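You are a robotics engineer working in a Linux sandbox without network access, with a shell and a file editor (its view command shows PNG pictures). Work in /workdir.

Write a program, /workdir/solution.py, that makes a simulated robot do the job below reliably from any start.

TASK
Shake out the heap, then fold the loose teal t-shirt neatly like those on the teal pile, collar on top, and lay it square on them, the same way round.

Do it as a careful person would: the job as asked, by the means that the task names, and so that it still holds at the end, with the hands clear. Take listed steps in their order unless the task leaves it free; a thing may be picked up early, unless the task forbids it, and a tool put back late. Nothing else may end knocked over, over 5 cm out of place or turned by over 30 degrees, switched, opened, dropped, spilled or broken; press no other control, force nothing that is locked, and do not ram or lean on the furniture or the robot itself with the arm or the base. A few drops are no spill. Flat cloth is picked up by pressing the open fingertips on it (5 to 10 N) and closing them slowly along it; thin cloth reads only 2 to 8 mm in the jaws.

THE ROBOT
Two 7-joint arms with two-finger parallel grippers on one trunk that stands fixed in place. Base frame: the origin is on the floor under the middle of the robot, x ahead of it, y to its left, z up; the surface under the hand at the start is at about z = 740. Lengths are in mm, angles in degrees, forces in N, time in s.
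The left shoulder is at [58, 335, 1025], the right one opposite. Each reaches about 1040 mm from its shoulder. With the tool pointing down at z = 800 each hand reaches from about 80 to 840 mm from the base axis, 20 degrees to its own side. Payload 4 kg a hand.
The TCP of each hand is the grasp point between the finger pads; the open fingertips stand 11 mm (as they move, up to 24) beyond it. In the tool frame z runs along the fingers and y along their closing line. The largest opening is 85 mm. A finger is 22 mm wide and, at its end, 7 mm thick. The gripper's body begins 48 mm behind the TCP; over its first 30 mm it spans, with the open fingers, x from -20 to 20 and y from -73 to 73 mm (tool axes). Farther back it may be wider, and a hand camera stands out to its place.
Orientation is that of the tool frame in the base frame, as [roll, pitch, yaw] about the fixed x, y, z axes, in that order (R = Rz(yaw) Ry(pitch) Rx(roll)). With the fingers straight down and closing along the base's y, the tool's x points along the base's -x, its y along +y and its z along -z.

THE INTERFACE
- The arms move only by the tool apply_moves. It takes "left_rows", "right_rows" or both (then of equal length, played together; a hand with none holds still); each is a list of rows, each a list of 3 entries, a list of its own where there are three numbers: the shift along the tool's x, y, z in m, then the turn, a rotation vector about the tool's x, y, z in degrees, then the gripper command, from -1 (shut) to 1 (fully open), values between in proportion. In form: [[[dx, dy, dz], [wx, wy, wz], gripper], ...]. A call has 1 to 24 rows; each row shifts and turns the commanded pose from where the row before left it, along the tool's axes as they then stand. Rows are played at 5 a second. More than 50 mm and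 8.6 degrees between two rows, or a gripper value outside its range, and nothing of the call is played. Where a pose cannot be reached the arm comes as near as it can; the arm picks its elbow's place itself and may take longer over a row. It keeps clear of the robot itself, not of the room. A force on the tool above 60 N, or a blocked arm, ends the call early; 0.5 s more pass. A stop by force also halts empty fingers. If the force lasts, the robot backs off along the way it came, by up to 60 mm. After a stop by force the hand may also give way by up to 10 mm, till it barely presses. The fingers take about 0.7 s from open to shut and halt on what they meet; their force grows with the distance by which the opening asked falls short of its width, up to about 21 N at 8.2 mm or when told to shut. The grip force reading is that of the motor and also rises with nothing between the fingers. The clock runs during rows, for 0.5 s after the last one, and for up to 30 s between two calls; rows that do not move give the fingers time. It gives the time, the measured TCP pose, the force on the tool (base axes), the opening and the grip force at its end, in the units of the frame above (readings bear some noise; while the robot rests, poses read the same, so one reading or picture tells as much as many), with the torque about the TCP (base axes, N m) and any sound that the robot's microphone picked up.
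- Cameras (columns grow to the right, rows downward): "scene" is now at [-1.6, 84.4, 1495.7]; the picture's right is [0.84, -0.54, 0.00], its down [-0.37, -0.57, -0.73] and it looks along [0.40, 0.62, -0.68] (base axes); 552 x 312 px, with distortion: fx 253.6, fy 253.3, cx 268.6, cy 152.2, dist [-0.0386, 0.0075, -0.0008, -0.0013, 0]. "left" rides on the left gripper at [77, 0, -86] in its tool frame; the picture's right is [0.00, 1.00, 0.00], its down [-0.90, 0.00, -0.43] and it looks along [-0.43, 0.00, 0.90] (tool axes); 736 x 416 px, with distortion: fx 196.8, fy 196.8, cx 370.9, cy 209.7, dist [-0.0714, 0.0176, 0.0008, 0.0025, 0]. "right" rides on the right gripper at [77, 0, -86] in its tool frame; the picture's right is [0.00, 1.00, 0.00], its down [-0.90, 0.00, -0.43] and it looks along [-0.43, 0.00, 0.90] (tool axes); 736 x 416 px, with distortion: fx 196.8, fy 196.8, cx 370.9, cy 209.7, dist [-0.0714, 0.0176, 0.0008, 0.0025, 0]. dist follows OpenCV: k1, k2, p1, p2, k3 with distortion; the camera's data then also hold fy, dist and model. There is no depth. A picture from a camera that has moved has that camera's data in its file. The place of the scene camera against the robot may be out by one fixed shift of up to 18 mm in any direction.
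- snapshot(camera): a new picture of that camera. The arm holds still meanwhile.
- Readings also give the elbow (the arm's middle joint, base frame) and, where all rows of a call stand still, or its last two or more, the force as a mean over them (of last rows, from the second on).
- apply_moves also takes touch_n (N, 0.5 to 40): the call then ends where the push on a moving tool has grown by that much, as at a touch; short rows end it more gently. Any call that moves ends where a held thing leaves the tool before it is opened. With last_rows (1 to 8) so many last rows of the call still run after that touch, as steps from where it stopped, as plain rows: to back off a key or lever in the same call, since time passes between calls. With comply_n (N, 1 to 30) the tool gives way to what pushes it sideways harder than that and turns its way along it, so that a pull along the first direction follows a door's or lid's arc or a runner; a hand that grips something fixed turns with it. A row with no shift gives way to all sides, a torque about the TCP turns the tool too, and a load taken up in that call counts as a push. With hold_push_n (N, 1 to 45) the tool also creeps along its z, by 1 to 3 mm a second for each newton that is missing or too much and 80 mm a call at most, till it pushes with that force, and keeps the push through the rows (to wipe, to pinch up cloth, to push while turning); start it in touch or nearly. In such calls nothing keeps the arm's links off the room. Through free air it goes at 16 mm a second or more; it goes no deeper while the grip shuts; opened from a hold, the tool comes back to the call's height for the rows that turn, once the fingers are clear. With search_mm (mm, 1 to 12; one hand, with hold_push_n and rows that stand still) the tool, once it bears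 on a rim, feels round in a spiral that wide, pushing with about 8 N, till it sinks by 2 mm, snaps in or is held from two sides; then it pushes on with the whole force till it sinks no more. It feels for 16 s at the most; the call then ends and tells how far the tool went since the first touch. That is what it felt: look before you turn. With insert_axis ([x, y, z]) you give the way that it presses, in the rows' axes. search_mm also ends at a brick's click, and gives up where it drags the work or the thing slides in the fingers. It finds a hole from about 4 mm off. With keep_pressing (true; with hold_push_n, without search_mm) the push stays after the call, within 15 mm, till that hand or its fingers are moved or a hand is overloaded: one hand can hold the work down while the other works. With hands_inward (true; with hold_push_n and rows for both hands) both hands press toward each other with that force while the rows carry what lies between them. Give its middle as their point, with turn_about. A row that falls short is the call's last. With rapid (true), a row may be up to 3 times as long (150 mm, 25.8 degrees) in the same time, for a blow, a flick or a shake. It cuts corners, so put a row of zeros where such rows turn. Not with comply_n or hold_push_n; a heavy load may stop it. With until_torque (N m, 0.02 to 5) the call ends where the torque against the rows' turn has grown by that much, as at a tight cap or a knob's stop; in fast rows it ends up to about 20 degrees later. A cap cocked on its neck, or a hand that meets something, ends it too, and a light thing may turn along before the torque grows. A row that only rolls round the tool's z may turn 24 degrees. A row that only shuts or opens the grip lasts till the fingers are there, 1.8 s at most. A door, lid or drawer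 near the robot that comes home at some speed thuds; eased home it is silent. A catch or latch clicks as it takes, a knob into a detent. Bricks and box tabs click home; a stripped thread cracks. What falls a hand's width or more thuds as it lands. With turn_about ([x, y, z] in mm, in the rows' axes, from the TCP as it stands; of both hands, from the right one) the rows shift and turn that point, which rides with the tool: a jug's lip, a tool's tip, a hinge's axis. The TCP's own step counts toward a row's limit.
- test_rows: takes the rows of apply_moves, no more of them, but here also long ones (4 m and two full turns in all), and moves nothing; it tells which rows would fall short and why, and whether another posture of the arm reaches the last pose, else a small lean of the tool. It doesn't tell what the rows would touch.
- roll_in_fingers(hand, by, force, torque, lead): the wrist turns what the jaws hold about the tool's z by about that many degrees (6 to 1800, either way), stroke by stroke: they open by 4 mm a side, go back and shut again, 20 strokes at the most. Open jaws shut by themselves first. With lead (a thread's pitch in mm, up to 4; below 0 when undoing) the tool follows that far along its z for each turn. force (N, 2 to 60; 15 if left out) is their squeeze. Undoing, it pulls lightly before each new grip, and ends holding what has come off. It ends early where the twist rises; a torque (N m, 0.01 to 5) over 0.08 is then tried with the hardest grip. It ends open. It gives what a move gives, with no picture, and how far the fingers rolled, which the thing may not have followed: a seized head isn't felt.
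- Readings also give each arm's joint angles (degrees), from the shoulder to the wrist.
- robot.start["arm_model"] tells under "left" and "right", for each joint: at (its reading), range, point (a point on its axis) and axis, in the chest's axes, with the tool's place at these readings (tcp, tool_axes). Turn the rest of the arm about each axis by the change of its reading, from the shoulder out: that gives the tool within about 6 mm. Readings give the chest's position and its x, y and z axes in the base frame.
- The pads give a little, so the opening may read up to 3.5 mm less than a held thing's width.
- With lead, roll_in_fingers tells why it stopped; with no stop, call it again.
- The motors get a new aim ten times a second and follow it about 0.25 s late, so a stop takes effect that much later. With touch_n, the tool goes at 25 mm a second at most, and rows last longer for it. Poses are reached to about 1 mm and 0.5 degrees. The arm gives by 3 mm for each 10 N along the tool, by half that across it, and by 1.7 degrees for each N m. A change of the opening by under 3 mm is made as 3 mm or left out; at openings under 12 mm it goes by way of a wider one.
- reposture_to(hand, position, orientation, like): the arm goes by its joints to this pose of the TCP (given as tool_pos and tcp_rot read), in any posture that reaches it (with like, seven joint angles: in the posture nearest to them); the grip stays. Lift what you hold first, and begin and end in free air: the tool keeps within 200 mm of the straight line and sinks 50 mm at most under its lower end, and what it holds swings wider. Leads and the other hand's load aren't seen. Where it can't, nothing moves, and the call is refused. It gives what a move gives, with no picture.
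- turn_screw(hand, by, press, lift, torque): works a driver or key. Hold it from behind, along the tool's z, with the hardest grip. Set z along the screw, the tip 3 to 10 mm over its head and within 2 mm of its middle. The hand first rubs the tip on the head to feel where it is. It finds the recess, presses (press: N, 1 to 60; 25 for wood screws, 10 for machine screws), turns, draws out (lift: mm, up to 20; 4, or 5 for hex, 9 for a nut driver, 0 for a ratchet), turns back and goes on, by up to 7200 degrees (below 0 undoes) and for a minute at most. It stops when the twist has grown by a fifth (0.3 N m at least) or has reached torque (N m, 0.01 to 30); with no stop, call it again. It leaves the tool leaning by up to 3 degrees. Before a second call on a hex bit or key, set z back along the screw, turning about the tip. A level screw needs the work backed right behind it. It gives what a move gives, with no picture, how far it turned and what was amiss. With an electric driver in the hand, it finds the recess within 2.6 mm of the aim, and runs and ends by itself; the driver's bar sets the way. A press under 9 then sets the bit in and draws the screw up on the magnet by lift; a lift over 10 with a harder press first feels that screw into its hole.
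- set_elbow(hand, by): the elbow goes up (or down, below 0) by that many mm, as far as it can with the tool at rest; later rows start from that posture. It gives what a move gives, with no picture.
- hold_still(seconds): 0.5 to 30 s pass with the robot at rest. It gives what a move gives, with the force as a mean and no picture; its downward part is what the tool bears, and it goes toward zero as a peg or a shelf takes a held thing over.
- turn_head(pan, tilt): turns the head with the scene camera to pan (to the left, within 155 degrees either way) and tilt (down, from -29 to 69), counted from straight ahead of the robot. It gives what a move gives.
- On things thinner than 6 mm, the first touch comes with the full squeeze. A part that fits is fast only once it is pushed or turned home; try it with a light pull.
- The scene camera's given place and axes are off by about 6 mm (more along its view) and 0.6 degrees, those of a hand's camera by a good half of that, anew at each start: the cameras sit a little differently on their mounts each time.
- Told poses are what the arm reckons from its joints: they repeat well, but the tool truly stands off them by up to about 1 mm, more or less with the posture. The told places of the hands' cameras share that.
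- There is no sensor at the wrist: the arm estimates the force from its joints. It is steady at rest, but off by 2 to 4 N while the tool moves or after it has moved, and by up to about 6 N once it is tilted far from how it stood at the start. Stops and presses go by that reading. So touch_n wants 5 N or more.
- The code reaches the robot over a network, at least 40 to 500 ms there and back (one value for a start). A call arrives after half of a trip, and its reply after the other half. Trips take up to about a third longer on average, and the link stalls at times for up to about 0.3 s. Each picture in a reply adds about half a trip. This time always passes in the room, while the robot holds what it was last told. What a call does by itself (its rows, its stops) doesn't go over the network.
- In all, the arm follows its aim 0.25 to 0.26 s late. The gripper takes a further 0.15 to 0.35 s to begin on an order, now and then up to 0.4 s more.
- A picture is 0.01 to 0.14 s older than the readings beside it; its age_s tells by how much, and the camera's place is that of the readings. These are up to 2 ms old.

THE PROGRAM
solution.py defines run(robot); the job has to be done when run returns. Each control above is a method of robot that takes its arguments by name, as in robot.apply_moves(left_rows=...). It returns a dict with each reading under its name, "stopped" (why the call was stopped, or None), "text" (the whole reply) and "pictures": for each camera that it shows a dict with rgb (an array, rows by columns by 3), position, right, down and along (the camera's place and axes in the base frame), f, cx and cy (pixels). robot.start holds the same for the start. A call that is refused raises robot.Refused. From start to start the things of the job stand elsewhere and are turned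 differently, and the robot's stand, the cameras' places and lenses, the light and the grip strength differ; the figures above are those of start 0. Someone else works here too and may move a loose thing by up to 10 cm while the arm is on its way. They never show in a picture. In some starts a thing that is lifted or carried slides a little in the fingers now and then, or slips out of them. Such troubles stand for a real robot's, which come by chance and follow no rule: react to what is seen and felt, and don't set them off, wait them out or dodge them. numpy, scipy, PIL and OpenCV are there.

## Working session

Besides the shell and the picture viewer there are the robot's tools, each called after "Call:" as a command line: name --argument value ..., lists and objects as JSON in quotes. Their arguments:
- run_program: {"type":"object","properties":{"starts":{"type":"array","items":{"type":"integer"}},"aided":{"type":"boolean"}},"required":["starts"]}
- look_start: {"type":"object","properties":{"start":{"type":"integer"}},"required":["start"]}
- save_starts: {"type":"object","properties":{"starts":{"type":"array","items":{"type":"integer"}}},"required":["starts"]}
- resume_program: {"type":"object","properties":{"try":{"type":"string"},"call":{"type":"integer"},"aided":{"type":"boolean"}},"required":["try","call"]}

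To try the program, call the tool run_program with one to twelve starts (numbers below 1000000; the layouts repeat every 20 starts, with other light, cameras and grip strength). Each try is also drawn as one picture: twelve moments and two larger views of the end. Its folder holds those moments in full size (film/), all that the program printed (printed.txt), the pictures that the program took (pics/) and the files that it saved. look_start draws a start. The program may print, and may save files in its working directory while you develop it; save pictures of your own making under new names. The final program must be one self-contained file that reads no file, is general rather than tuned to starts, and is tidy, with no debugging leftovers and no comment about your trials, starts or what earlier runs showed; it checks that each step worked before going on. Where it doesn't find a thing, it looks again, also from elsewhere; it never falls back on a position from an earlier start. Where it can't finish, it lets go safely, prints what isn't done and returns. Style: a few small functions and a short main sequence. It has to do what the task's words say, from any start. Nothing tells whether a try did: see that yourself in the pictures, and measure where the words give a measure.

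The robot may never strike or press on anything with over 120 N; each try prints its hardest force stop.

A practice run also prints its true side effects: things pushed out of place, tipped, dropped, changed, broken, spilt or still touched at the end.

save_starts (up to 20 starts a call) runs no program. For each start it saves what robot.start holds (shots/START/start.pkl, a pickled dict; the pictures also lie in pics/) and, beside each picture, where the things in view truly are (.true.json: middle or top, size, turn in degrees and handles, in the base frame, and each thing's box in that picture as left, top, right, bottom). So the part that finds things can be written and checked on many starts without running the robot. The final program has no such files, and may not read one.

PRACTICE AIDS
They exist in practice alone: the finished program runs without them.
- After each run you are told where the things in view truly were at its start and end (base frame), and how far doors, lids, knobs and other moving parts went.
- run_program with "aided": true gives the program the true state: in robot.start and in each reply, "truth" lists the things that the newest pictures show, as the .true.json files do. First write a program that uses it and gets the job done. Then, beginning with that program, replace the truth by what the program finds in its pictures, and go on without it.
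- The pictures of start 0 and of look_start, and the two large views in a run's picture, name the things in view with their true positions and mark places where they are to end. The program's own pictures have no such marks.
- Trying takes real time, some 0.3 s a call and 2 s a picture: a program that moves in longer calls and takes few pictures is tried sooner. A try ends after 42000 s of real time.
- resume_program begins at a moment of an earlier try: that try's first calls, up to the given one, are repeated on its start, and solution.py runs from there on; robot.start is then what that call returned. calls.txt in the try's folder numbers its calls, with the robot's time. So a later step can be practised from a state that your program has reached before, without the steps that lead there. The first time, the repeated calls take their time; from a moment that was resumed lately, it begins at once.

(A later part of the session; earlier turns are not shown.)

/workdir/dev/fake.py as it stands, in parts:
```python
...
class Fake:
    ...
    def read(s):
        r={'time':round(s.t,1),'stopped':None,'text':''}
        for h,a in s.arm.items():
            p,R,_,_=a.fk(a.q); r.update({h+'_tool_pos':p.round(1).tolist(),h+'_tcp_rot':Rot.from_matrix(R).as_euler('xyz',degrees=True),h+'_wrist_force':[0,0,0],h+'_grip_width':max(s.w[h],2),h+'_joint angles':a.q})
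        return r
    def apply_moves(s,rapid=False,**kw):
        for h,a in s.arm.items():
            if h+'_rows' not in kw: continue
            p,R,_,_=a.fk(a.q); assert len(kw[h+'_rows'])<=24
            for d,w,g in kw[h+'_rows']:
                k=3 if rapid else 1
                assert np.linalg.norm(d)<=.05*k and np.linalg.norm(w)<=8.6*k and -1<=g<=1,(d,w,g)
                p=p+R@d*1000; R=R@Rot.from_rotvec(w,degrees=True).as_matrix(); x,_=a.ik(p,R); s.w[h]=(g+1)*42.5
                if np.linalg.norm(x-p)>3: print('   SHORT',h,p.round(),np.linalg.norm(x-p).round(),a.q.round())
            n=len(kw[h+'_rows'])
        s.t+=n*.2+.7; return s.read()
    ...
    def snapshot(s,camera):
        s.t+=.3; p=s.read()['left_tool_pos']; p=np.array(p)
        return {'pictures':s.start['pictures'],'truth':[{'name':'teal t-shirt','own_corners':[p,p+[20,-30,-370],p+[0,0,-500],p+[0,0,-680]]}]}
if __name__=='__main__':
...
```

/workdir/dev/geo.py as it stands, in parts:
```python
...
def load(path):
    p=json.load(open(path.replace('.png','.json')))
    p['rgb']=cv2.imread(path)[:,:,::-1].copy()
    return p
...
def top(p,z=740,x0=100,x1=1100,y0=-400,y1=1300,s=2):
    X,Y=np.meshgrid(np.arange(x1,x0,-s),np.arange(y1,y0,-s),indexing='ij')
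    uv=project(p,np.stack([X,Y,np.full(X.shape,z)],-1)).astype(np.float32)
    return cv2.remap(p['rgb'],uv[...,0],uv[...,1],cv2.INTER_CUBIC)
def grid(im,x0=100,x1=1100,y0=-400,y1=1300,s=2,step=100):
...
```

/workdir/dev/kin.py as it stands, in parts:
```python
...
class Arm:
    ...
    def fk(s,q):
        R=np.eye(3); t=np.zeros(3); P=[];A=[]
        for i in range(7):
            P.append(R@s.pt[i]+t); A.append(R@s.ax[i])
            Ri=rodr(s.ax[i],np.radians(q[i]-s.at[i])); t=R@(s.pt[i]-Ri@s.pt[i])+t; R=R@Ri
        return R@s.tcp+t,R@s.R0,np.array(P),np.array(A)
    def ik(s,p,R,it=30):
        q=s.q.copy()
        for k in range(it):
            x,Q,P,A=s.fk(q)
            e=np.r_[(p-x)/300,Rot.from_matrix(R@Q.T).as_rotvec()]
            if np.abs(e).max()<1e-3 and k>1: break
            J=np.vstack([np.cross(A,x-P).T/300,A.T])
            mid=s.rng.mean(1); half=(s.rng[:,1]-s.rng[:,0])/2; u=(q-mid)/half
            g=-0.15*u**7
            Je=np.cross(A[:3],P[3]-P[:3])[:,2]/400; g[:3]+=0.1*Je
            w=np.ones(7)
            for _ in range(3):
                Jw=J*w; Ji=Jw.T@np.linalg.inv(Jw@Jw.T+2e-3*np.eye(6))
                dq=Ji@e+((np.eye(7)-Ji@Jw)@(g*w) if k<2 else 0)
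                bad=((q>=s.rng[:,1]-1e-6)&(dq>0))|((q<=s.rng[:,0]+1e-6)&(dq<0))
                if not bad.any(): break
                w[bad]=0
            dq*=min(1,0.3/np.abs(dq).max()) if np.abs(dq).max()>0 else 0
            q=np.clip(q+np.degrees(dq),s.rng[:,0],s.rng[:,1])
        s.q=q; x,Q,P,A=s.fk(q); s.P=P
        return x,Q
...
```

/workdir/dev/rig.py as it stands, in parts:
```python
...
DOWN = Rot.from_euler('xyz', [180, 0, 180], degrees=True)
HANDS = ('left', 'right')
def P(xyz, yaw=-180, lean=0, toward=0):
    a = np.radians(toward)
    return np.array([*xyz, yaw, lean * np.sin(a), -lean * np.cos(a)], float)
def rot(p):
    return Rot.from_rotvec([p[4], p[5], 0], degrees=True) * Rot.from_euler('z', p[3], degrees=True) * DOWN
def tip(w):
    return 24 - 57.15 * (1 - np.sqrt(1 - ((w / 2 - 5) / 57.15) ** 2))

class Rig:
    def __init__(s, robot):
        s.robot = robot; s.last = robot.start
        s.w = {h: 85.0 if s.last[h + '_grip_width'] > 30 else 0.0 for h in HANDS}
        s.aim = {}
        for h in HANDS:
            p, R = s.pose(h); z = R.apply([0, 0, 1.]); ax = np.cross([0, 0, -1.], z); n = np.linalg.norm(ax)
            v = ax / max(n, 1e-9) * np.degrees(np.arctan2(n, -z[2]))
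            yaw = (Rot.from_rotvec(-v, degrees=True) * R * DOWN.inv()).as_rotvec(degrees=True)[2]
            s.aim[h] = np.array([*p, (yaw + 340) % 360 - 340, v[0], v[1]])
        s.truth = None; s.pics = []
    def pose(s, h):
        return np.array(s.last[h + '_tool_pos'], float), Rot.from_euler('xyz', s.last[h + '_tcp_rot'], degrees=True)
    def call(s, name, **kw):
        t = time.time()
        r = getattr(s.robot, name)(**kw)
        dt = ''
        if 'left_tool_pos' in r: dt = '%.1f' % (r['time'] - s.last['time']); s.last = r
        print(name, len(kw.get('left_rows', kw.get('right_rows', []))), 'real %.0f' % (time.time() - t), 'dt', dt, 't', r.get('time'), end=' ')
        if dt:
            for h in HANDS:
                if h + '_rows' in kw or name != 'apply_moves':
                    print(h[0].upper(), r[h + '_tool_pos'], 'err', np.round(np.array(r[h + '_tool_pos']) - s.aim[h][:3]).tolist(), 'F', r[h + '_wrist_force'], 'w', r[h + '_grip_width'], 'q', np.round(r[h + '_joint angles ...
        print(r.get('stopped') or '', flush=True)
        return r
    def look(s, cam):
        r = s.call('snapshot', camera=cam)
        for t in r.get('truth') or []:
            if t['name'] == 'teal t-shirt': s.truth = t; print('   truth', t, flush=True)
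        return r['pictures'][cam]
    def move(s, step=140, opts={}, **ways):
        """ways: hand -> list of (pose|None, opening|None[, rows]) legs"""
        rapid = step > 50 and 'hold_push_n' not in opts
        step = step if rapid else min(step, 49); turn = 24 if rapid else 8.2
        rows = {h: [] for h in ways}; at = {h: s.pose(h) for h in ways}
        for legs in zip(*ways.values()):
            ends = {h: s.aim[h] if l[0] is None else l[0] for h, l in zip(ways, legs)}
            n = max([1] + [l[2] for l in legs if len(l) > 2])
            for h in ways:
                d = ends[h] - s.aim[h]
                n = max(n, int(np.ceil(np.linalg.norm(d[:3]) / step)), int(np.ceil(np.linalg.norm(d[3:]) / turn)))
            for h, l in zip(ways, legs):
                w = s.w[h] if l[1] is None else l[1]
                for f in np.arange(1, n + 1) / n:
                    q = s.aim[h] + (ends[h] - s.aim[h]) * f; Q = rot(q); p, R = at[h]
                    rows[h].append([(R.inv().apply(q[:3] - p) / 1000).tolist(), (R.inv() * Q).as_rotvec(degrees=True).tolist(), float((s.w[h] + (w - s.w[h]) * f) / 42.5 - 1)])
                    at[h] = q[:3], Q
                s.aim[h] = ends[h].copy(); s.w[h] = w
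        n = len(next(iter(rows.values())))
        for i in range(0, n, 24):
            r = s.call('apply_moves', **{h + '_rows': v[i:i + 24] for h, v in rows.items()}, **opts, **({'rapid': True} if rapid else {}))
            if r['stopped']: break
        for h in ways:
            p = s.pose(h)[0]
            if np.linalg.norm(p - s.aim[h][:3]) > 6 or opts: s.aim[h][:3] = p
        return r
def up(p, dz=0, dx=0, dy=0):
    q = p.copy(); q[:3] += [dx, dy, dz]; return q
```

View /workdir/dev/t.jpg

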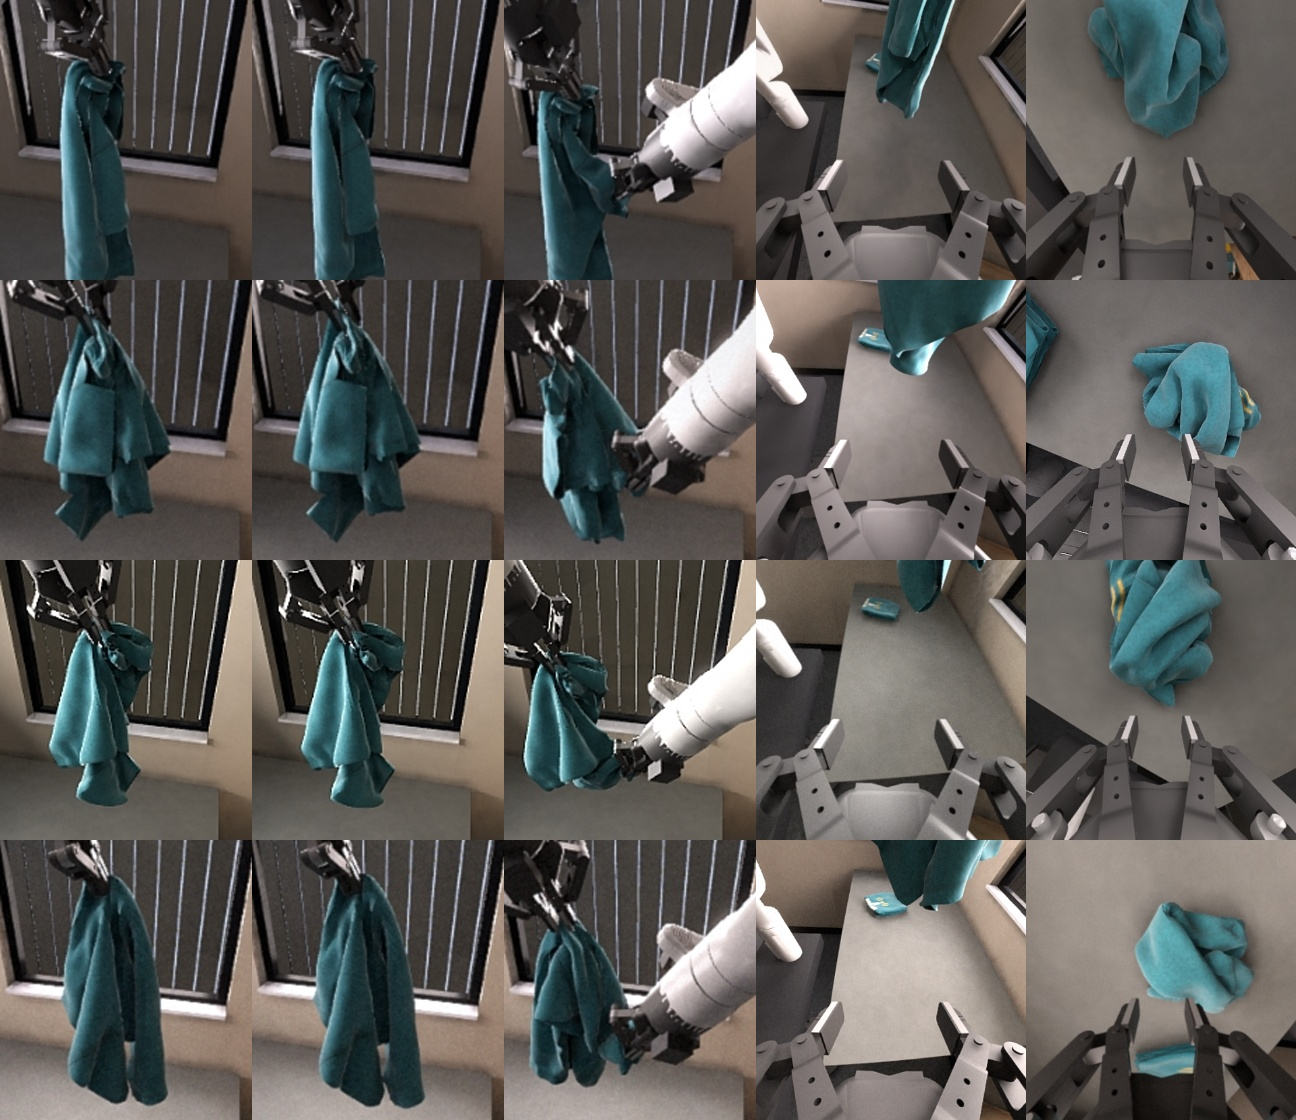

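```bash
cd /workdir
python3 - <<'E'
import re
s=open('dev/rig.py').read()
s=s.replace("class Rig:","""LOG = open('log.txt', 'a', buffering=1)
def log(*a, end='\\n', flush=True): print(*a, file=LOG, end=end)
def ints(v): return ' '.join('%d' % round(x) for x in v)
def params(p, R, near):
    z = R.apply([0, 0, 1.]); ax = np.cross([0, 0, -1.], z); n = np.linalg.norm(ax)
    v = ax / max(n, 1e-9) * np.degrees(np.arctan2(n, -z[2]))
    yaw = (Rot.from_rotvec(-v, degrees=True) * R * DOWN.inv()).as_rotvec(degrees=True)[2]
    return np.array([*p, (yaw - near + 180) % 360 - 180 + near, v[0], v[1]])
class Rig:""")
a=s.index("            p, R = s.pose(h); z ="); b=s.index("        s.truth = None")
s=s[:a]+"            s.aim[h] = params(*s.pose(h), -160)\n"+s[b:]
a=s.index("        print(name, len("); b=s.index("        return r\n    def look")
s=s[:a]+"""        log(name[:5], len(kw.get('left_rows', kw.get('right_rows', []))), 'real %.0f' % (time.time() - t), 'dt', dt, 't', r.get('time'), end=' ')
        if dt:
            for h in HANDS:
                if h + '_rows' in kw or kw.get('hand') == h:
                    log('|', h[0].upper(), ints(r[h + '_tool_pos']), 'err %.0f' % np.linalg.norm(np.array(r[h + '_tool_pos']) - s.aim[h][:3]), 'F', ints(r[h + '_wrist_force']), 'w', r[h + '_grip_width'], 'q', ints(r[h + '_joint angles']), end=' ')
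        log(r.get('stopped') or '')
        extra = [l for l in r.get('text', '').split('\\n') if not re.match(r'(time|left_|right_|chest|head|left joints|right joints|taken|truth|pictures)', l)]
        if extra: log('   note', ' / '.join(extra)[:400])
"""+s[b:]
s=s.replace("print('   truth', t, flush=True)","log('   truth', [ints(c) for c in t['own_corners']], 'neck', ints(t['neck']), 'mid', ints(t['centre']), 'open', t['lies_open'])")
s=s.replace("""            p = s.pose(h)[0]
            if np.linalg.norm(p - s.aim[h][:3]) > 6 or opts: s.aim[h][:3] = p
""","""            q = params(*s.pose(h), s.aim[h][3])
            if np.linalg.norm(q - s.aim[h]) > 4 or opts: s.aim[h] = q
""")
s=s.replace("def up(p,","""    def joints(s, h, p, like):
        s.aim[h] = p.copy()
        return s.call('reposture_to', hand=h, position=p[:3].tolist(), orientation=rot(p).as_euler('xyz', degrees=True).tolist(), like=[float(x) for x in like])
def up(p,""")
open('dev/rig.py','w').write(s)
E
cat > dev/exp2.py <<'E'
def run(robot):
    log('began', time.time())
    g = Rig(robot)
    L, R = P([520, 400, 1050]), P([480, -50, 1050])
    def tr(f, *a, **k):
        try: f(*a, **k)
        except robot.Refused as e: log('REFUSED', e)
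    tr(g.joints, 'left', L, [-8, 25, 0, 85, 0, 70, -8]); tr(g.joints, 'right', R, [34, 25, 0, 80, 0, 75, 34])
    log('grip rows'); 
    g.move(left=[(None, 0)]); g.move(left=[(None, 85)]); g.move(left=[(None, 0, 3)]); g.move(left=[(up(L, 3), 85, 3)]); g.move(left=[(up(L, 2.7), 0, 3)]);  g.move(left=[(up(L, 0), 40, 1)]); g.move(left=[(None, None, 3)]); g.move(40, left=[(None, 0, 3), (None, 0, 3)])
    log('yaw'); g.move(left=[(P(L[:3], -90), None)]); g.move(left=[(P(L[:3], -270), None)]); g.move(left=[(L, None)]); g.move(40, left=[(P(L[:3], -90), None)]); g.move(40, left=[(L, None)])
    log('lin')
    for d in ([140, 0, 0], [0, 140, 0], [0, 0, 140]):
        q = L.copy(); q[:3] += d; g.move(left=[(q, None), (L, None)] * 3)
    log('lean'); g.move(left=[(P(L[:3], -180, 60, 0), None)]); g.move(left=[(L, None)])
    log('far'); g.move(left=[(up(L, 0, 0, -280), None)]); g.move(left=[(up(L, 0, 0, 280), None)]); g.move(left=[(L, None)])
    log('high'); H = P([560, 200, 1450], -180, 75, -15); g.move(left=[(H, None)])
    for d in ([0, 0, -100], [0, 100, 0], [0, 0, -50]):
        q = H.copy(); q[:3] += d; g.move(left=[(q, None), (H, None)] * 3)
    g.move(left=[(L, None)])
    log('right')
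    g.move(right=[(P([520, 80, 900], -130, 55, 50), None)]); g.move(right=[(P([560, 170, 900], -130, 55, 50), None)]); g.move(right=[(P([560, 100, 1450], -130, 75, 45), None)]); g.move(right=[(R, None)])
    g.move(right=[(P(R[:3], -270), None)]); g.move(right=[(P([330, 0, 850], -270), None)]); g.move(right=[(P([750, 0, 850], -270, 40, 25), None)]); g.move(right=[(R, None)])
    log('both'); g.move(left=[(P([520, 300, 1050]), None)], right=[(P([520, 60, 1050]), None)]); g.move(left=[(P([520, 250, 1050], -90), None)], right=[(P([520, 110, 1050], -270), None)]);  g.move(left=[(P([520, 230, 1050], -90), None)], right=[(P([520, 130, 1050], -270), None)])
    log('ended', time.time())
E
cat dev/rig.py dev/exp2.py > solution.py; python3 -c "import ast;ast.parse(open('solution.py').read())"
```

```text
(no output)
```

Call:
resume_program --try "004_start5" --call 2

```text
start 5: the program ran to its end; ended at 112 s after 39 calls; force stops 0; side effects: none; picture: runs/005_start5/film.png
truly, at the start (base frame, mm): teal t-shirt middle [544.0, 454.0, 772.0], its own corners (two of the hem, then the upper outer ends) [[512.0, 510.0, 742.0], [549.0, 444.0, 741.0], [529.0, 335.0, 741.0], [460.0, 451.0, 741.0]], the middle of its top edge [490.0, 349.0, 744.0], 18% lying open; folded teal t-shirt middle [467.0, 722.0, 771.0], turned -69.0 degrees; folded teal t-shirt middle [476.0, 734.0, 750.0], turned -72.0 degrees
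truly, at the end (base frame, mm): teal t-shirt middle [544.0, 454.0, 772.0], its own corners (two of the hem, then the upper outer ends) [[512.0, 510.0, 742.0], [549.0, 444.0, 741.0], [529.0, 335.0, 741.0], [460.0, 451.0, 741.0]], the middle of its top edge [490.0, 349.0, 744.0], 18% lying open
```

Call:
resume_program --try "003_start0" --call 1

```text
start 0: the program ran to its end; ended at 111 s after 39 calls; force stops 0; side effects: none; picture: runs/006_start0/film.png
truly, at the start (base frame, mm): teal t-shirt middle [551.0, 436.0, 770.0], its own corners (two of the hem, then the upper outer ends) [[631.0, 429.0, 742.0], [557.0, 466.0, 745.0], [549.0, 522.0, 741.0], [621.0, 358.0, 741.0]], the middle of its top edge [451.0, 444.0, 749.0], 17% lying open; folded teal t-shirt middle [480.0, 846.0, 771.0], turned -68.0 degrees; folded teal t-shirt middle [488.0, 856.0, 750.0], turned -71.0 degrees
truly, at the end (base frame, mm): teal t-shirt middle [551.0, 436.0, 770.0], its own corners (two of the hem, then the upper outer ends) [[631.0, 429.0, 742.0], [557.0, 466.0, 745.0], [549.0, 522.0, 741.0], [621.0, 358.0, 741.0]], the middle of its top edge [451.0, 444.0, 749.0], 17% lying open
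```

```bash
cd /workdir; grep -E 'began|ended' runs/00[56]*/log.txt; sed -E 's/real [0-9]+ //; s/ t [0-9.]+//; s/F [-0-9 ]+w/w/' runs/005_start5/log.txt | cut -c1-200; sed -n 2,3p runs/006_start0/log.txt
```

```text
runs/005_start5/log.txt:began 1798643789.7421134
runs/005_start5/log.txt:ended 1798644063.381311
runs/006_start0/log.txt:began 1798644120.510629
runs/006_start0/log.txt:ended 1798644406.3537447
began 1798643789.7421134
repos 0 dt 3.1 | L 520 400 1050 err 0 w 45.2 q -15 22 -10 78 4 80 5 
repos 0 dt 4.1 | R 480 -50 1050 err 1 w 85.3 q 60 31 46 71 -22 86 -16 
grip rows
apply 1 dt 1.6 | L 520 400 1050 err 0 w 0.0 q -16 22 -10 78 4 80 6 
apply 1 dt 1.4 | L 521 400 1050 err 1 w 85.3 q -16 22 -10 78 4 80 6 
apply 3 dt 2.0 | L 520 400 1050 err 1 w 0.0 q -15 22 -10 78 4 80 5 
apply 3 dt 1.3 | L 520 401 1053 err 1 w 71.5 q -16 22 -10 78 4 80 6 
apply 3 dt 2.3 | L 519 399 1053 err 1 w 0.0 q -16 22 -10 78 4 80 6 
apply 1 dt 1.5 | L 520 401 1050 err 1 w 40.0 q -16 22 -10 78 4 80 6 
apply 3 dt 1.3 | L 520 399 1050 err 1 w 40.0 q -15 22 -10 78 4 80 6 
apply 6 dt 2.5 | L 520 400 1050 err 0 w 0.0 q -15 22 -10 78 4 80 5 
yaw
apply 4 dt 2.1 | L 520 401 1049 err 1 w 0.0 q 28 30 62 80 -26 85 -57 
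apply 8 dt 3.8 | L 520 399 1050 err 1 w 0.0 q -47 43 -81 77 42 94 63 
apply 4 dt 2.6 | L 519 401 1051 err 1 w 0.0 q -16 22 -10 78 4 80 5 
apply 11 dt 2.9 | L 520 400 1050 err 1 w 0.0 q -4 22 8 79 -4 80 -78 
apply 11 dt 2.9 | L 520 400 1050 err 0 w 0.0 q -14 22 -9 78 4 80 6 
lin
apply 6 dt 6.7 | L 520 400 1049 err 1 w 0.0 q -12 22 -5 78 2 80 7 
apply 6 dt 2.6 | L 520 399 1050 err 1 w 0.0 q -12 22 -5 78 2 80 7 
apply 6 dt 4.1 | L 520 399 1050 err 1 w 0.0 q -11 22 -4 78 1 80 8 
lean
apply 3 dt 4.9 | L 520 400 1050 err 1 w 0.0 q -22 0 -1 140 -136 26 149 
apply 3 dt 4.7 | L 520 401 1051 err 2 w 0.0 q -13 22 -6 78 3 80 6 
far
apply 2 dt 2.2 | L 519 122 1051 err 2 w 0.0 q 18 28 -11 70 5 83 -28 
apply 4 dt 3.0 | L 520 677 1050 err 3 w 0.0 q -37 39 0 50 0 91 37 
apply 2 dt 2.3 | L 519 403 1049 err 3 w 0.0 q -13 22 -6 78 2 80 7 
high
apply 4 dt 2.5 | L 559 198 1451 err 2 w 0.0 q -22 -12 -24 83 -24 35 4 
apply 6 dt 3.6 | L 560 200 1449 err 1 w 0.0 q -21 -12 -23 84 -26 34 6 
apply 6 dt 3.4 | L 560 200 1451 err 1 w 0.0 q -21 -12 -24 83 -24 35 3 
apply 6 dt 2.7 | L 560 200 1449 err 1 w 0.0 q -19 -12 -22 84 -24 34 4 
apply 4 dt 1.7 | L 520 399 1051 err 2 w 0.0 q -12 22 -5 78 1 80 8 
right
apply 4 dt 5.4 | R 521 80 900 err 1 w 85.3 q 61 39 35 122 -140 44 140 
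apply 1 dt 1.0 | R 559 170 900 err 1 w 85.3 q 64 45 32 106 -139 32 130 
apply 4 dt 4.6 | R 562 98 1450 err 3 w 85.3 q 76 10 51 67 -38 36 34 
apply 4 dt 2.1 | R 481 -51 1050 err 1 w 85.3 q 64 34 56 71 -28 89 -12 
apply 4 dt 2.9 | R 480 -50 1051 err 1 w 85.3 q 71 43 80 72 -42 96 -90 
apply 2 dt 2.2 | R 330 1 850 err 1 w 85.3 q 95 52 76 108 -56 68 -88 
apply 3 dt 1.5 | R 750 0 849 err 1 w 85.3 q 56 65 64 80 -93 44 -57 
apply 5 dt 2.0 | R 478 -51 1047 err 4 w 85.3 q 70 38 71 74 -36 91 -5 
both
apply 1 dt 2.2 | L 519 301 1051 err 2 w 0.0 q -1 21 -7 79 2 80 -6 | R 519 60 1049 err 2 F -1 1 -1 w 85.3 q 60 50 64 43 -46 104 -20 
apply 4 dt 2.5 | L 520 249 1050 err 1 w 0.0 q 47 30 63 80 -27 86 -76 | R 521 110 1050 err 1 F -2 1 -2 w 85.3 q 56 58 73 25 -60 113 -121 
apply 1 dt 0.9 | L 520 235 1049 err 5 w 0.0 q 48 31 62 79 -27 86 -77 | R 520 130 1051 err 1 F -2 -2 -1 w 85.3 q 51 60 70 13 -64 115 -128 
   note left hand out of reach, approached as far as the arm can: row 1 (row 1: the arm would meet the other arm; short by 4.0 mm and 0.0 degrees)
ended 1798644063.381311
repos 0 real 17 dt 8.9 t 10.7 | L 520 400 1050 err 0 F 1 0 0 w 85.2 q -17 22 -12 78 4 80 5 
repos 0 real 21 dt 9.2 t 19.9 | R 480 -49 1050 err 1 F -2 1 -2 w 85.2 q 54 30 36 71 -17 85 -20 
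```

```bash
cd /workdir
sed -i 's/turn = 24 if rapid else 8.2/turn = 11 if rapid else 8.2/; s/def move(s, step=140/def move(s, step=75/' dev/rig.py
sed -i 's/g=-0.15\*u\*\*7/g=-0.03*u**9/; s/g\[:3\]+=0.1\*Je/g[:3]+=0.01*Je/' dev/kin.py
cat > dev/exp3.py <<'E'
YAW = {'left': -90, 'right': -270}; SIDE = {'left': 1, 'right': -1}
HANG = {'left': P([590, 140, 1490], -90, 62, -20), 'right': P([560, 90, 1490], -270, 76, 42)}
def beside(h, p): return P(p, YAW[h], 55, -90 * SIDE[h])
def carry(h, x, y, z, lean): return P([x, y, z], YAW[h], lean, {'left': -10, 'right': 25}[h])
def sway(p, a=70): return [(up(p, 0, 0, a), None, 1), (up(p, 0, 0, -a), None, 1), (up(p, 0, 0, a), None, 1), (up(p, 0, 0, -a), None, 1), (p, None, 1), (None, None, 2)]
def lay(g, half, y, length, away):
    if away: way = [(400, 1280, 25), (400, 760 + length - 60, 15), (400 + length - 120, 800, 42), (400 + length - 100, 772, 42)]
    else: way = [(770, 1280, 50), (770, 760 + length - 60, 45), (max(350, 830 - length), 800, 0), (max(330, 810 - length), 772, 0)]
    g.move(60, **{h: [(carry(h, x, y + SIDE[h] * half, z, l), None) for x, z, l in way] for h in HANDS})
def free(g, hands=HANDS):
    g.move(40, **{h: [(None, 50)] for h in hands})
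    view = {'left': P([480, 420, 1200], -90, 0, 0), 'right': P([440, -100, 1180], -270, 15, 30)}
    g.move(**{h: [(up(g.aim[h], 70, 0, 15 * SIDE[h]), None), (view[h], 85)] for h in hands})
def spread(g, half, y):
    g.move(**{h: [(carry(h, 560, y + SIDE[h] * half, 1310, 42), None), (None, None, 1)] for h in HANDS})
    g.look('scene')
    for i in range(4):
        f = g.last['right_wrist_force'][1] - g.last['left_wrist_force'][1]
        log('half', half, 'tension', f)
        if f > 7 or i == 3: break
        half += 10
        g.move(40, **{h: [(carry(h, 560, y + SIDE[h] * half, 1310, 42), None), (None, None, 2)] for h in HANDS})
    g.look('scene')
    g.move(140, **{h: [(up(g.aim[h], -70), None), (g.aim[h].copy(), None)] * 2 for h in HANDS})
    return half
def run(robot):
    start = int(re.search(r'start(\d+)', os.getcwd()).group(1))
    kind = ['hem', 'diag', 'sleeve', 'diag', 'hem', 'diag'][start % 6]; log(kind)
    g = Rig(robot)
    mid = [x for x in robot.start['truth'] if x['name'] == 'teal t-shirt'][0]['centre']
    g.move(left=[(P([*mid[:2], 900], -90), 45)], right=[(P([480, -80, 1080], -200, 10, 90), 85)])
    g.call('turn_head', pan=15, tilt=42)
    z = [790, 800, 810, 795][start % 4]
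    for dz in (0, 15, 30):
        g.move(49, left=[(P([*mid[:2], z - dz], -90), 45), (None, 0), (P([*mid[:2], 900], -90), 0)])
        if g.last['left_grip_width'] > 1.2: break
    h, o = 'left', 'right'
    g.move(left=[(HANG[h], None)], right=[(beside(o, [560, -80, 1000]), 85)])
    for cycle in range(4):
        g.move(141, **{h: sway(HANG[h])})
        g.look('scene')
        if g.last[h + '_grip_width'] < .5: log('lost'); return
        tcp = g.pose(h)[0]; C = np.array(g.truth['own_corners']); d = np.linalg.norm(C - tcp, axis=1); log('dist', ints(d))
        k = int(np.argmin(d)); j = int(np.argmin(C[:, 2])); last = cycle == 3
        if d[k] < 60 and d.max() > 520:
            if kind == 'diag': last = True
            elif (kind == 'hem') == (k < 2): last = True; j = k ^ 1
        if j != np.argmin(C[:, 2]):
            u = C[j] - tcp; turn = (90 * SIDE[o] - np.degrees(np.arctan2(u[1], u[0])) + 180) % 360 - 180
            q = HANG[h].copy(); q[3] += turn
            if not -340 < q[3] < -20: q[3] = min([np.clip(q[3] + k360, -320, -40) for k360 in (-360, 0, 360)], key=lambda y: abs((y - q[3] + 180) % 360 - 180))
            g.move(**{h: [(q, None), (None, None, 2)]}); g.look('scene'); C = np.array(g.truth['own_corners'])
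        b = beside(o, C[j] + [0, -3 * SIDE[o], 12]); b[2] = max(b[2], 795)
        g.move(**{o: [(up(b, 20, -90, 150 * SIDE[o]), 85)]}); g.look(o)
        g.move(**{o: [(up(b, 20, 0, 110 * SIDE[o]), 85)]}); g.look(o)
        C = np.array(g.truth['own_corners']); b = beside(o, C[j] + [0, -3 * SIDE[o], 12]); b[2] = max(b[2], 795)
        g.move(45, **{o: [(b, 70), (None, 0)]})
        half = np.linalg.norm(b[:3] - tcp) / 2 - 15; y = 230 if half > 250 else 200
        if last: break
        mids = {k: carry(k, 560, 170 + SIDE[k] * min(max(half - 10, 110), 260), 1230, 35) for k in HANDS}
        g.move(**{k: [(mids[k], None)] for k in HANDS})
        g.move(40, **{h: [(None, 85)]})
        h, o = o, h
        g.move(**{o: [(up(mids[o], -40, 0, 70 * SIDE[o]), None), (beside(o, [560, 110 + 230 * SIDE[o], 1000]), None)], h: [(None, None), (HANG[h], None)]})
    half = spread(g, half, y)
    if kind == 'diag':
        lay(g, half, y, 340, start % 4 == 1); free(g); g.look('left'); g.look('right'); g.look('scene')
        C = np.array(g.truth['own_corners'])[:2]; C = C[np.argsort(-C[:, 1] + .3 * C[:, 0])]; goal = {}
        for k, c in zip(HANDS, C):
            u = (np.array(g.truth['centre']) - c)[:2]; xy = c[:2] + 14 * u / np.linalg.norm(u)
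            s = np.array([58, 335 * SIDE[k]]); r = xy - s
            goal[k] = P([*xy, 740 + tip(45) + 1], YAW[k], np.clip((np.linalg.norm(r) - 620) / 5, 0, 55), np.degrees(np.arctan2(r[1], r[0])))
        g.move(**{k: [(up(goal[k], 80), 45), (up(goal[k], 3), 45, 3)] for k in HANDS})
        g.move(40, {'hold_push_n': 6}, **{k: [(None, 45, 1), (None, 0, 4)] for k in HANDS})
        g.move(**{k: [(up(g.aim[k], 150), None)] for k in HANDS})
        y = 200; half = spread(g, 155, y)
    lay(g, half, y, 490, start % 2 == 0 and start % 4 != 0); free(g); g.look('left'); g.look('right'); g.look('scene')
    g.move(left=[(P([560, 250, 1300], -180, 25, 0), 85)]); g.look('left')
    g.call('hold_still', seconds=1)
E
cat dev/rig.py dev/exp3.py > solution.py
python3 - <<'E'
s=open('/workdir/dev/fake.py').read()
s=s.replace("s.t+=.3; p=s.read()['left_tool_pos']; p=np.array(p)","s.t+=.3; r=s.read(); p=np.array(max([r['left_tool_pos'],r['right_tool_pos']],key=lambda p:p[2])); C=[p,p+[20,-30,-370],p+[0,0,-500],p+[0,0,-680]]\n        if r['left_tool_pos'][2]>1330 and s.t<18: C=[c+[0,0,-100] for c in C[:3]]*2\n        if p[2]<1330: C=[np.array(c) for c in [[340,-60,741],[620,150,741],[340,500,741],[650,350,741]]]")
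s=s.replace("'own_corners':[p,p+[20,-30,-370],p+[0,0,-500],p+[0,0,-680]]","'own_corners':C[:4],'neck':p,'centre':[500,250,750],'lies_open':0")
s=s.replace("if np.linalg.norm(x-p)>3: print('   SHORT',h,p.round(),np.linalg.norm(x-p).round(),a.q.round())","if np.linalg.norm(x-p)>6 and not bad: bad=1; print('   SHORT',round(s.t),h,p.round(),np.linalg.norm(x-p).round(),a.q.round())").replace("p,R,_,_=a.fk(a.q); assert","bad=0; p,R,_,_=a.fk(a.q); assert")
open('/workdir/dev/fake.py','w').write(s)
E
for i in 0 1 2 3; do rm -f /tmp/start$i/log.txt; python3 dev/fake.py $i 2>&1 | tail -4; done; grep -E '^app' /tmp/start1/log.txt | sed -E 's/real [0-9]+ dt [0-9.]+ //; s/F [-0-9 ]+w [0-9.]+//g; s/apply //; s/err //g' | awk 'NR%2==0' | cut -c1-130
```

```text
7 t 8.1 | L 540 439 900 0  q -5 33 12 90 -8 58 -70 
7 t 12.7 | L 590 140 1490 0  q 10 6 -11 47 2 66 -111 
2 t 15.5 | R 590 33 922 0  q 29 50 30 86 -85 77 -53 
6 t 19.2 | L 560 430 1230 0  q -17 5 6 78 -20 68 -65 | R 560 -90 1230 0  q 74 13 65 75 -20 65 -101 
8 t 22.4 | L 560 340 1000 0  q -27 44 1 75 -47 94 -50 | R 560 90 1490 0  q 81 11 60 59 -34 41 -110 
3 t 26.1 | L 470 237 842 0  q -24 48 -3 108 -55 65 -26 
4 t 29.3 | L 560 87 822 0  q -7 55 -8 95 -64 56 -38 
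3 t 33.6 | L 560 559 1310 0  q -31 14 17 57 -38 84 -49 | R 560 -99 1310 0  q 80 10 71 68 -19 68 -102 
3 t 36.2 | L 560 579 1310 0  q -33 16 17 54 -40 86 -47 | R 560 -119 1310 0  q 80 8 71 69 -18 68 -101 
14 t 41.5 | L 640 579 772 0  q -52 55 -23 101 -94 14 44 | R 640 -119 772 0  q 41 53 34 115 -138 37 15 
7 t 44.5 | L 480 420 1200 0  q 0 18 21 58 -6 106 -72 | R 440 -100 1180 0  q 81 10 62 78 -11 83 -111 
5 t 49.8 | L 609 159 765 0  q 23 53 12 78 -12 50 -99 | R 346 -48 765 0  q 69 42 36 116 -43 35 -94 
8 t 53.2 | L 560 355 1310 0  q 10 0 21 73 -15 68 -77 | R 560 45 1310 0  q 73 23 59 52 -21 73 -115 
3 t 56.1 | L 560 375 1310 0  q 8 0 24 72 -18 69 -74 | R 560 25 1310 0  q 74 20 59 55 -20 71 -114 
4 t 59.2 | L 560 385 1310 0  q 7 1 25 72 -20 70 -72 | R 560 15 1310 0  q 74 19 60 56 -20 71 -113 
1 t 64.2 | L 330 385 772 0  q -1 30 15 138 -32 14 -46 | R 330 15 772 0  q 77 45 39 109 -42 41 -104 
9 t 69.7 | L 560 250 1300 0  q 27 14 24 49 -4 93 -6 
```

```bash
cd /workdir; sed -i 's/y = 230 if half > 250/y = 245 if half > 250/' dev/exp3.py; cat dev/rig.py dev/exp3.py > solution.py; python3 dev/fake.py 5 | tail -3
```

```text
(no output)
```

Call:
run_program --starts '[0,1,2,3,4,5,6,7,8,9,10,11]' --aided true

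```text
start 0: the program ran to its end; ended at 91 s after 49 calls; force stops 0; side effects: none; picture: runs/007_start0/film.png
truly, at the start (base frame, mm): teal t-shirt middle [551.0, 436.0, 770.0], its own corners (two of the hem, then the upper outer ends) [[631.0, 429.0, 742.0], [557.0, 466.0, 745.0], [549.0, 522.0, 741.0], [621.0, 358.0, 741.0]], the middle of its top edge [451.0, 444.0, 749.0], 17% lying open; folded teal t-shirt middle [480.0, 846.0, 771.0], turned -68.0 degrees; folded teal t-shirt middle [488.0, 856.0, 750.0], turned -71.0 degrees
truly, at the end (base frame, mm): teal t-shirt middle [377.0, 69.0, 755.0], its own corners (two of the hem, then the upper outer ends) [[322.0, 16.0, 759.0], [374.0, 301.0, 745.0], [356.0, -14.0, 753.0], [479.0, -8.0, 748.0]], the middle of its top edge [517.0, -13.0, 756.0], 33% lying open

start 1: the program ran to its end; ended at 37 s after 16 calls; force stops 0; side effects: none; picture: runs/007_start1/film.png
truly, at the start (base frame, mm): teal t-shirt middle [540.0, 439.0, 770.0], its own corners (two of the hem, then the upper outer ends) [[500.0, 509.0, 742.0], [512.0, 427.0, 745.0], [471.0, 388.0, 741.0], [564.0, 541.0, 741.0]], the middle of its top edge [592.0, 353.0, 749.0], 17% lying open; folded teal t-shirt middle [453.0, 820.0, 771.0], turned -106.0 degrees; folded teal t-shirt middle [462.0, 819.0, 750.0], turned -108.0 degrees
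truly, at the end (base frame, mm): teal t-shirt middle [572.0, 336.0, 768.0], its own corners (two of the hem, then the upper outer ends) [[579.0, 257.0, 750.0], [560.0, 259.0, 746.0], [591.0, 276.0, 741.0], [513.0, 341.0, 741.0]], the middle of its top edge [657.0, 362.0, 742.0], 16% lying open

start 2: the program ran to its end; ended at 108 s after 57 calls; force stops 0; side effects: none; picture: runs/007_start2/film.png
truly, at the start (base frame, mm): teal t-shirt middle [542.0, 441.0, 770.0], its own corners (two of the hem, then the upper outer ends) [[532.0, 521.0, 742.0], [512.0, 440.0, 745.0], [458.0, 421.0, 741.0], [604.0, 526.0, 741.0]], the middle of its top edge [556.0, 341.0, 749.0], 17% lying open
truly, at the end (base frame, mm): teal t-shirt middle [731.0, 184.0, 749.0], its own corners (two of the hem, then the upper outer ends) [[809.0, 457.0, 745.0], [604.0, 334.0, 746.0], [626.0, -11.0, 751.0], [618.0, 199.0, 741.0]], the middle of its top edge [784.0, -23.0, 742.0], 48% lying open

start 3: the program ran to its end; ended at 91 s after 52 calls; force stops 0; side effects: none; picture: runs/007_start3/film.png
truly, at the start (base frame, mm): teal t-shirt middle [545.0, 428.0, 770.0], its own corners (two of the hem, then the upper outer ends) [[524.0, 351.0, 742.0], [574.0, 417.0, 745.0], [630.0, 415.0, 741.0], [456.0, 374.0, 741.0]], the middle of its top edge [571.0, 526.0, 749.0], 18% lying open; folded teal t-shirt middle [464.0, 852.0, 771.0], turned -73.0 degrees; folded teal t-shirt middle [474.0, 865.0, 750.0], turned -76.0 degrees
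truly, at the end (base frame, mm): teal t-shirt middle [470.0, 109.0, 747.0], its own corners (two of the hem, then the upper outer ends) [[624.0, 325.0, 742.0], [302.0, 342.0, 754.0], [455.0, 53.0, 770.0], [716.0, 20.0, 743.0]], the middle of its top edge [462.0, -96.0, 742.0], 74% lying open

start 4: the program ran to its end; ended at 94 s after 49 calls; force stops 0; side effects: none; picture: runs/007_start4/film.png
truly, at the start (base frame, mm): teal t-shirt middle [547.0, 429.0, 770.0], its own corners (two of the hem, then the upper outer ends) [[540.0, 349.0, 742.0], [577.0, 423.0, 745.0], [633.0, 432.0, 741.0], [469.0, 358.0, 741.0]], the middle of its top edge [553.0, 529.0, 749.0], 17% lying open; folded teal t-shirt middle [475.0, 861.0, 771.0], turned -101.0 degrees
truly, at the end (base frame, mm): teal t-shirt middle [570.0, 209.0, 745.0], its own corners (two of the hem, then the upper outer ends) [[331.0, 15.0, 748.0], [299.0, 364.0, 744.0], [699.0, 428.0, 750.0], [727.0, 38.0, 741.0]], the middle of its top edge [787.0, 224.0, 744.0], 92% lying open

start 5: the program ran to its end; ended at 94 s after 51 calls; force stops 0; side effects: none; picture: runs/007_start5/film.png
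truly, at the start (base frame, mm): teal t-shirt middle [544.0, 454.0, 772.0], its own corners (two of the hem, then the upper outer ends) [[512.0, 510.0, 742.0], [549.0, 444.0, 741.0], [529.0, 335.0, 741.0], [460.0, 451.0, 741.0]], the middle of its top edge [490.0, 349.0, 744.0], 18% lying open; folded teal t-shirt middle [467.0, 722.0, 771.0], turned -69.0 degrees; folded teal t-shirt middle [476.0, 734.0, 750.0], turned -72.0 degrees
truly, at the end (base frame, mm): teal t-shirt middle [430.0, 320.0, 752.0], its own corners (two of the hem, then the upper outer ends) [[335.0, 49.0, 743.0], [327.0, 361.0, 759.0], [701.0, 400.0, 745.0], [363.0, 310.0, 750.0]], the middle of its top edge [476.0, 400.0, 742.0], 40% lying open

start 6: the program ran to its end; ended at 84 s after 49 calls; force stops 0; side effects: none; picture: runs/007_start6/film.png
truly, at the start (base frame, mm): teal t-shirt middle [545.0, 442.0, 770.0], its own corners (two of the hem, then the upper outer ends) [[575.0, 516.0, 742.0], [518.0, 456.0, 745.0], [462.0, 464.0, 741.0], [640.0, 487.0, 741.0]], the middle of its top edge [510.0, 347.0, 749.0], 17% lying open; folded teal t-shirt middle [479.0, 759.0, 771.0], turned -69.0 degrees; folded teal t-shirt middle [487.0, 770.0, 750.0], turned -71.0 degrees
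truly, at the end (base frame, mm): teal t-shirt middle [573.0, 186.0, 747.0], its own corners (two of the hem, then the upper outer ends) [[822.0, 349.0, 750.0], [837.0, 43.0, 744.0], [447.0, 17.0, 746.0], [416.0, 302.0, 753.0]], the middle of its top edge [354.0, 152.0, 751.0], 80% lying open

start 7: the program ran to its end; ended at 90 s after 50 calls; force stops 0; side effects: none; picture: runs/007_start7/film.png
truly, at the start (base frame, mm): teal t-shirt middle [563.0, 430.0, 772.0], its own corners (two of the hem, then the upper outer ends) [[626.0, 442.0, 742.0], [552.0, 428.0, 741.0], [455.0, 482.0, 741.0], [587.0, 510.0, 741.0]], the middle of its top edge [481.0, 515.0, 744.0], 18% lying open; folded teal t-shirt middle [507.0, 743.0, 771.0], turned -61.0 degrees; folded teal t-shirt middle [513.0, 752.0, 750.0], turned -64.0 degrees
truly, at the end (base frame, mm): teal t-shirt middle [443.0, 296.0, 752.0], its own corners (two of the hem, then the upper outer ends) [[318.0, 62.0, 742.0], [298.0, 354.0, 753.0], [645.0, 362.0, 742.0], [413.0, 286.0, 790.0]], the middle of its top edge [499.0, 396.0, 743.0], 46% lying open

start 8: the program ran to its end; ended at 77 s after 49 calls; force stops 0; side effects: none; picture: runs/007_start8/film.png
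truly, at the start (base frame, mm): teal t-shirt middle [545.0, 454.0, 772.0], its own corners (two of the hem, then the upper outer ends) [[515.0, 511.0, 742.0], [550.0, 444.0, 741.0], [525.0, 336.0, 741.0], [461.0, 455.0, 741.0]], the middle of its top edge [486.0, 351.0, 744.0], 18% lying open; folded teal t-shirt middle [503.0, 830.0, 771.0], turned -116.0 degrees; folded teal t-shirt middle [513.0, 834.0, 750.0], turned -118.0 degrees
truly, at the end (base frame, mm): teal t-shirt middle [352.0, 153.0, 753.0], its own corners (two of the hem, then the upper outer ends) [[379.0, -106.0, 742.0], [528.0, 199.0, 742.0], [347.0, 457.0, 744.0], [307.0, -68.0, 756.0]], the middle of its top edge [295.0, 194.0, 742.0], 45% lying open

start 9: the program ran to its end; ended at 109 s after 53 calls; force stops 0; side effects: none; picture: runs/007_start9/film.png
truly, at the start (base frame, mm): teal t-shirt middle [532.0, 421.0, 772.0], its own corners (two of the hem, then the upper outer ends) [[517.0, 358.0, 742.0], [535.0, 432.0, 741.0], [626.0, 496.0, 741.0], [595.0, 365.0, 741.0]], the middle of its top edge [645.0, 459.0, 744.0], 18% lying open
truly, at the end (base frame, mm): teal t-shirt middle [553.0, 224.0, 746.0], its own corners (two of the hem, then the upper outer ends) [[337.0, 158.0, 759.0], [324.0, 383.0, 744.0], [686.0, 404.0, 745.0], [681.0, -6.0, 747.0]], the middle of its top edge [767.0, 224.0, 742.0], 82% lying open

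start 10: the program ran to its end; ended at 71 s after 39 calls; force stops 0; side effects: none; picture: runs/007_start10/film.png
truly, at the start (base frame, mm): teal t-shirt middle [535.0, 419.0, 772.0], its own corners (two of the hem, then the upper outer ends) [[534.0, 354.0, 742.0], [536.0, 430.0, 741.0], [611.0, 512.0, 741.0], [608.0, 377.0, 741.0]], the middle of its top edge [637.0, 480.0, 744.0], 18% lying open; folded teal t-shirt middle [444.0, 856.0, 771.0], turned -99.0 degrees; folded teal t-shirt middle [454.0, 852.0, 750.0], turned -102.0 degrees
truly, at the end (base frame, mm): teal t-shirt middle [694.0, 305.0, 750.0], its own corners (two of the hem, then the upper outer ends) [[812.0, 32.0, 745.0], [813.0, 347.0, 775.0], [616.0, 421.0, 743.0], [501.0, 180.0, 745.0]], the middle of its top edge [550.0, 429.0, 751.0], 56% lying open

start 11: the program ran to its end; ended at 35 s after 16 calls; force stops 0; side effects: none; picture: runs/007_start11/film.png
truly, at the start (base frame, mm): teal t-shirt middle [546.0, 454.0, 772.0], its own corners (two of the hem, then the upper outer ends) [[521.0, 513.0, 742.0], [551.0, 444.0, 741.0], [518.0, 337.0, 741.0], [463.0, 461.0, 741.0]], the middle of its top edge [481.0, 356.0, 744.0], 18% lying open
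truly, at the end (base frame, mm): teal t-shirt middle [577.0, 297.0, 770.0], its own corners (two of the hem, then the upper outer ends) [[540.0, 410.0, 742.0], [557.0, 313.0, 741.0], [565.0, 236.0, 741.0], [500.0, 285.0, 741.0]], the middle of its top edge [556.0, 170.0, 742.0], 18% lying open
```

```bash
cd /workdir
cd dev; python3 -c "
from geo import *; import glob
a=[]
for s in [0,2,3,4,5,6,7,8,9,10]:
    l=sorted(glob.glob(f'../runs/007_start{s}/pics/*left.png'))[-1]
    im=grid(top(load(l),z=744,x0=200,x1=950,y0=-200,y1=650,s=2.2),x0=200,x1=950,y0=-200,y1=650,s=2.2); cv2.putText(im,str(s),(40,40),0,1,(255,255,255),2); a.append(im)
a+=[a[0]*0]*2
cv2.imwrite('t.jpg',np.vstack([np.hstack(a[i:i+4]) for i in (0,4,8)])[:,:,::-1])
"
```

```text
(no output)
```

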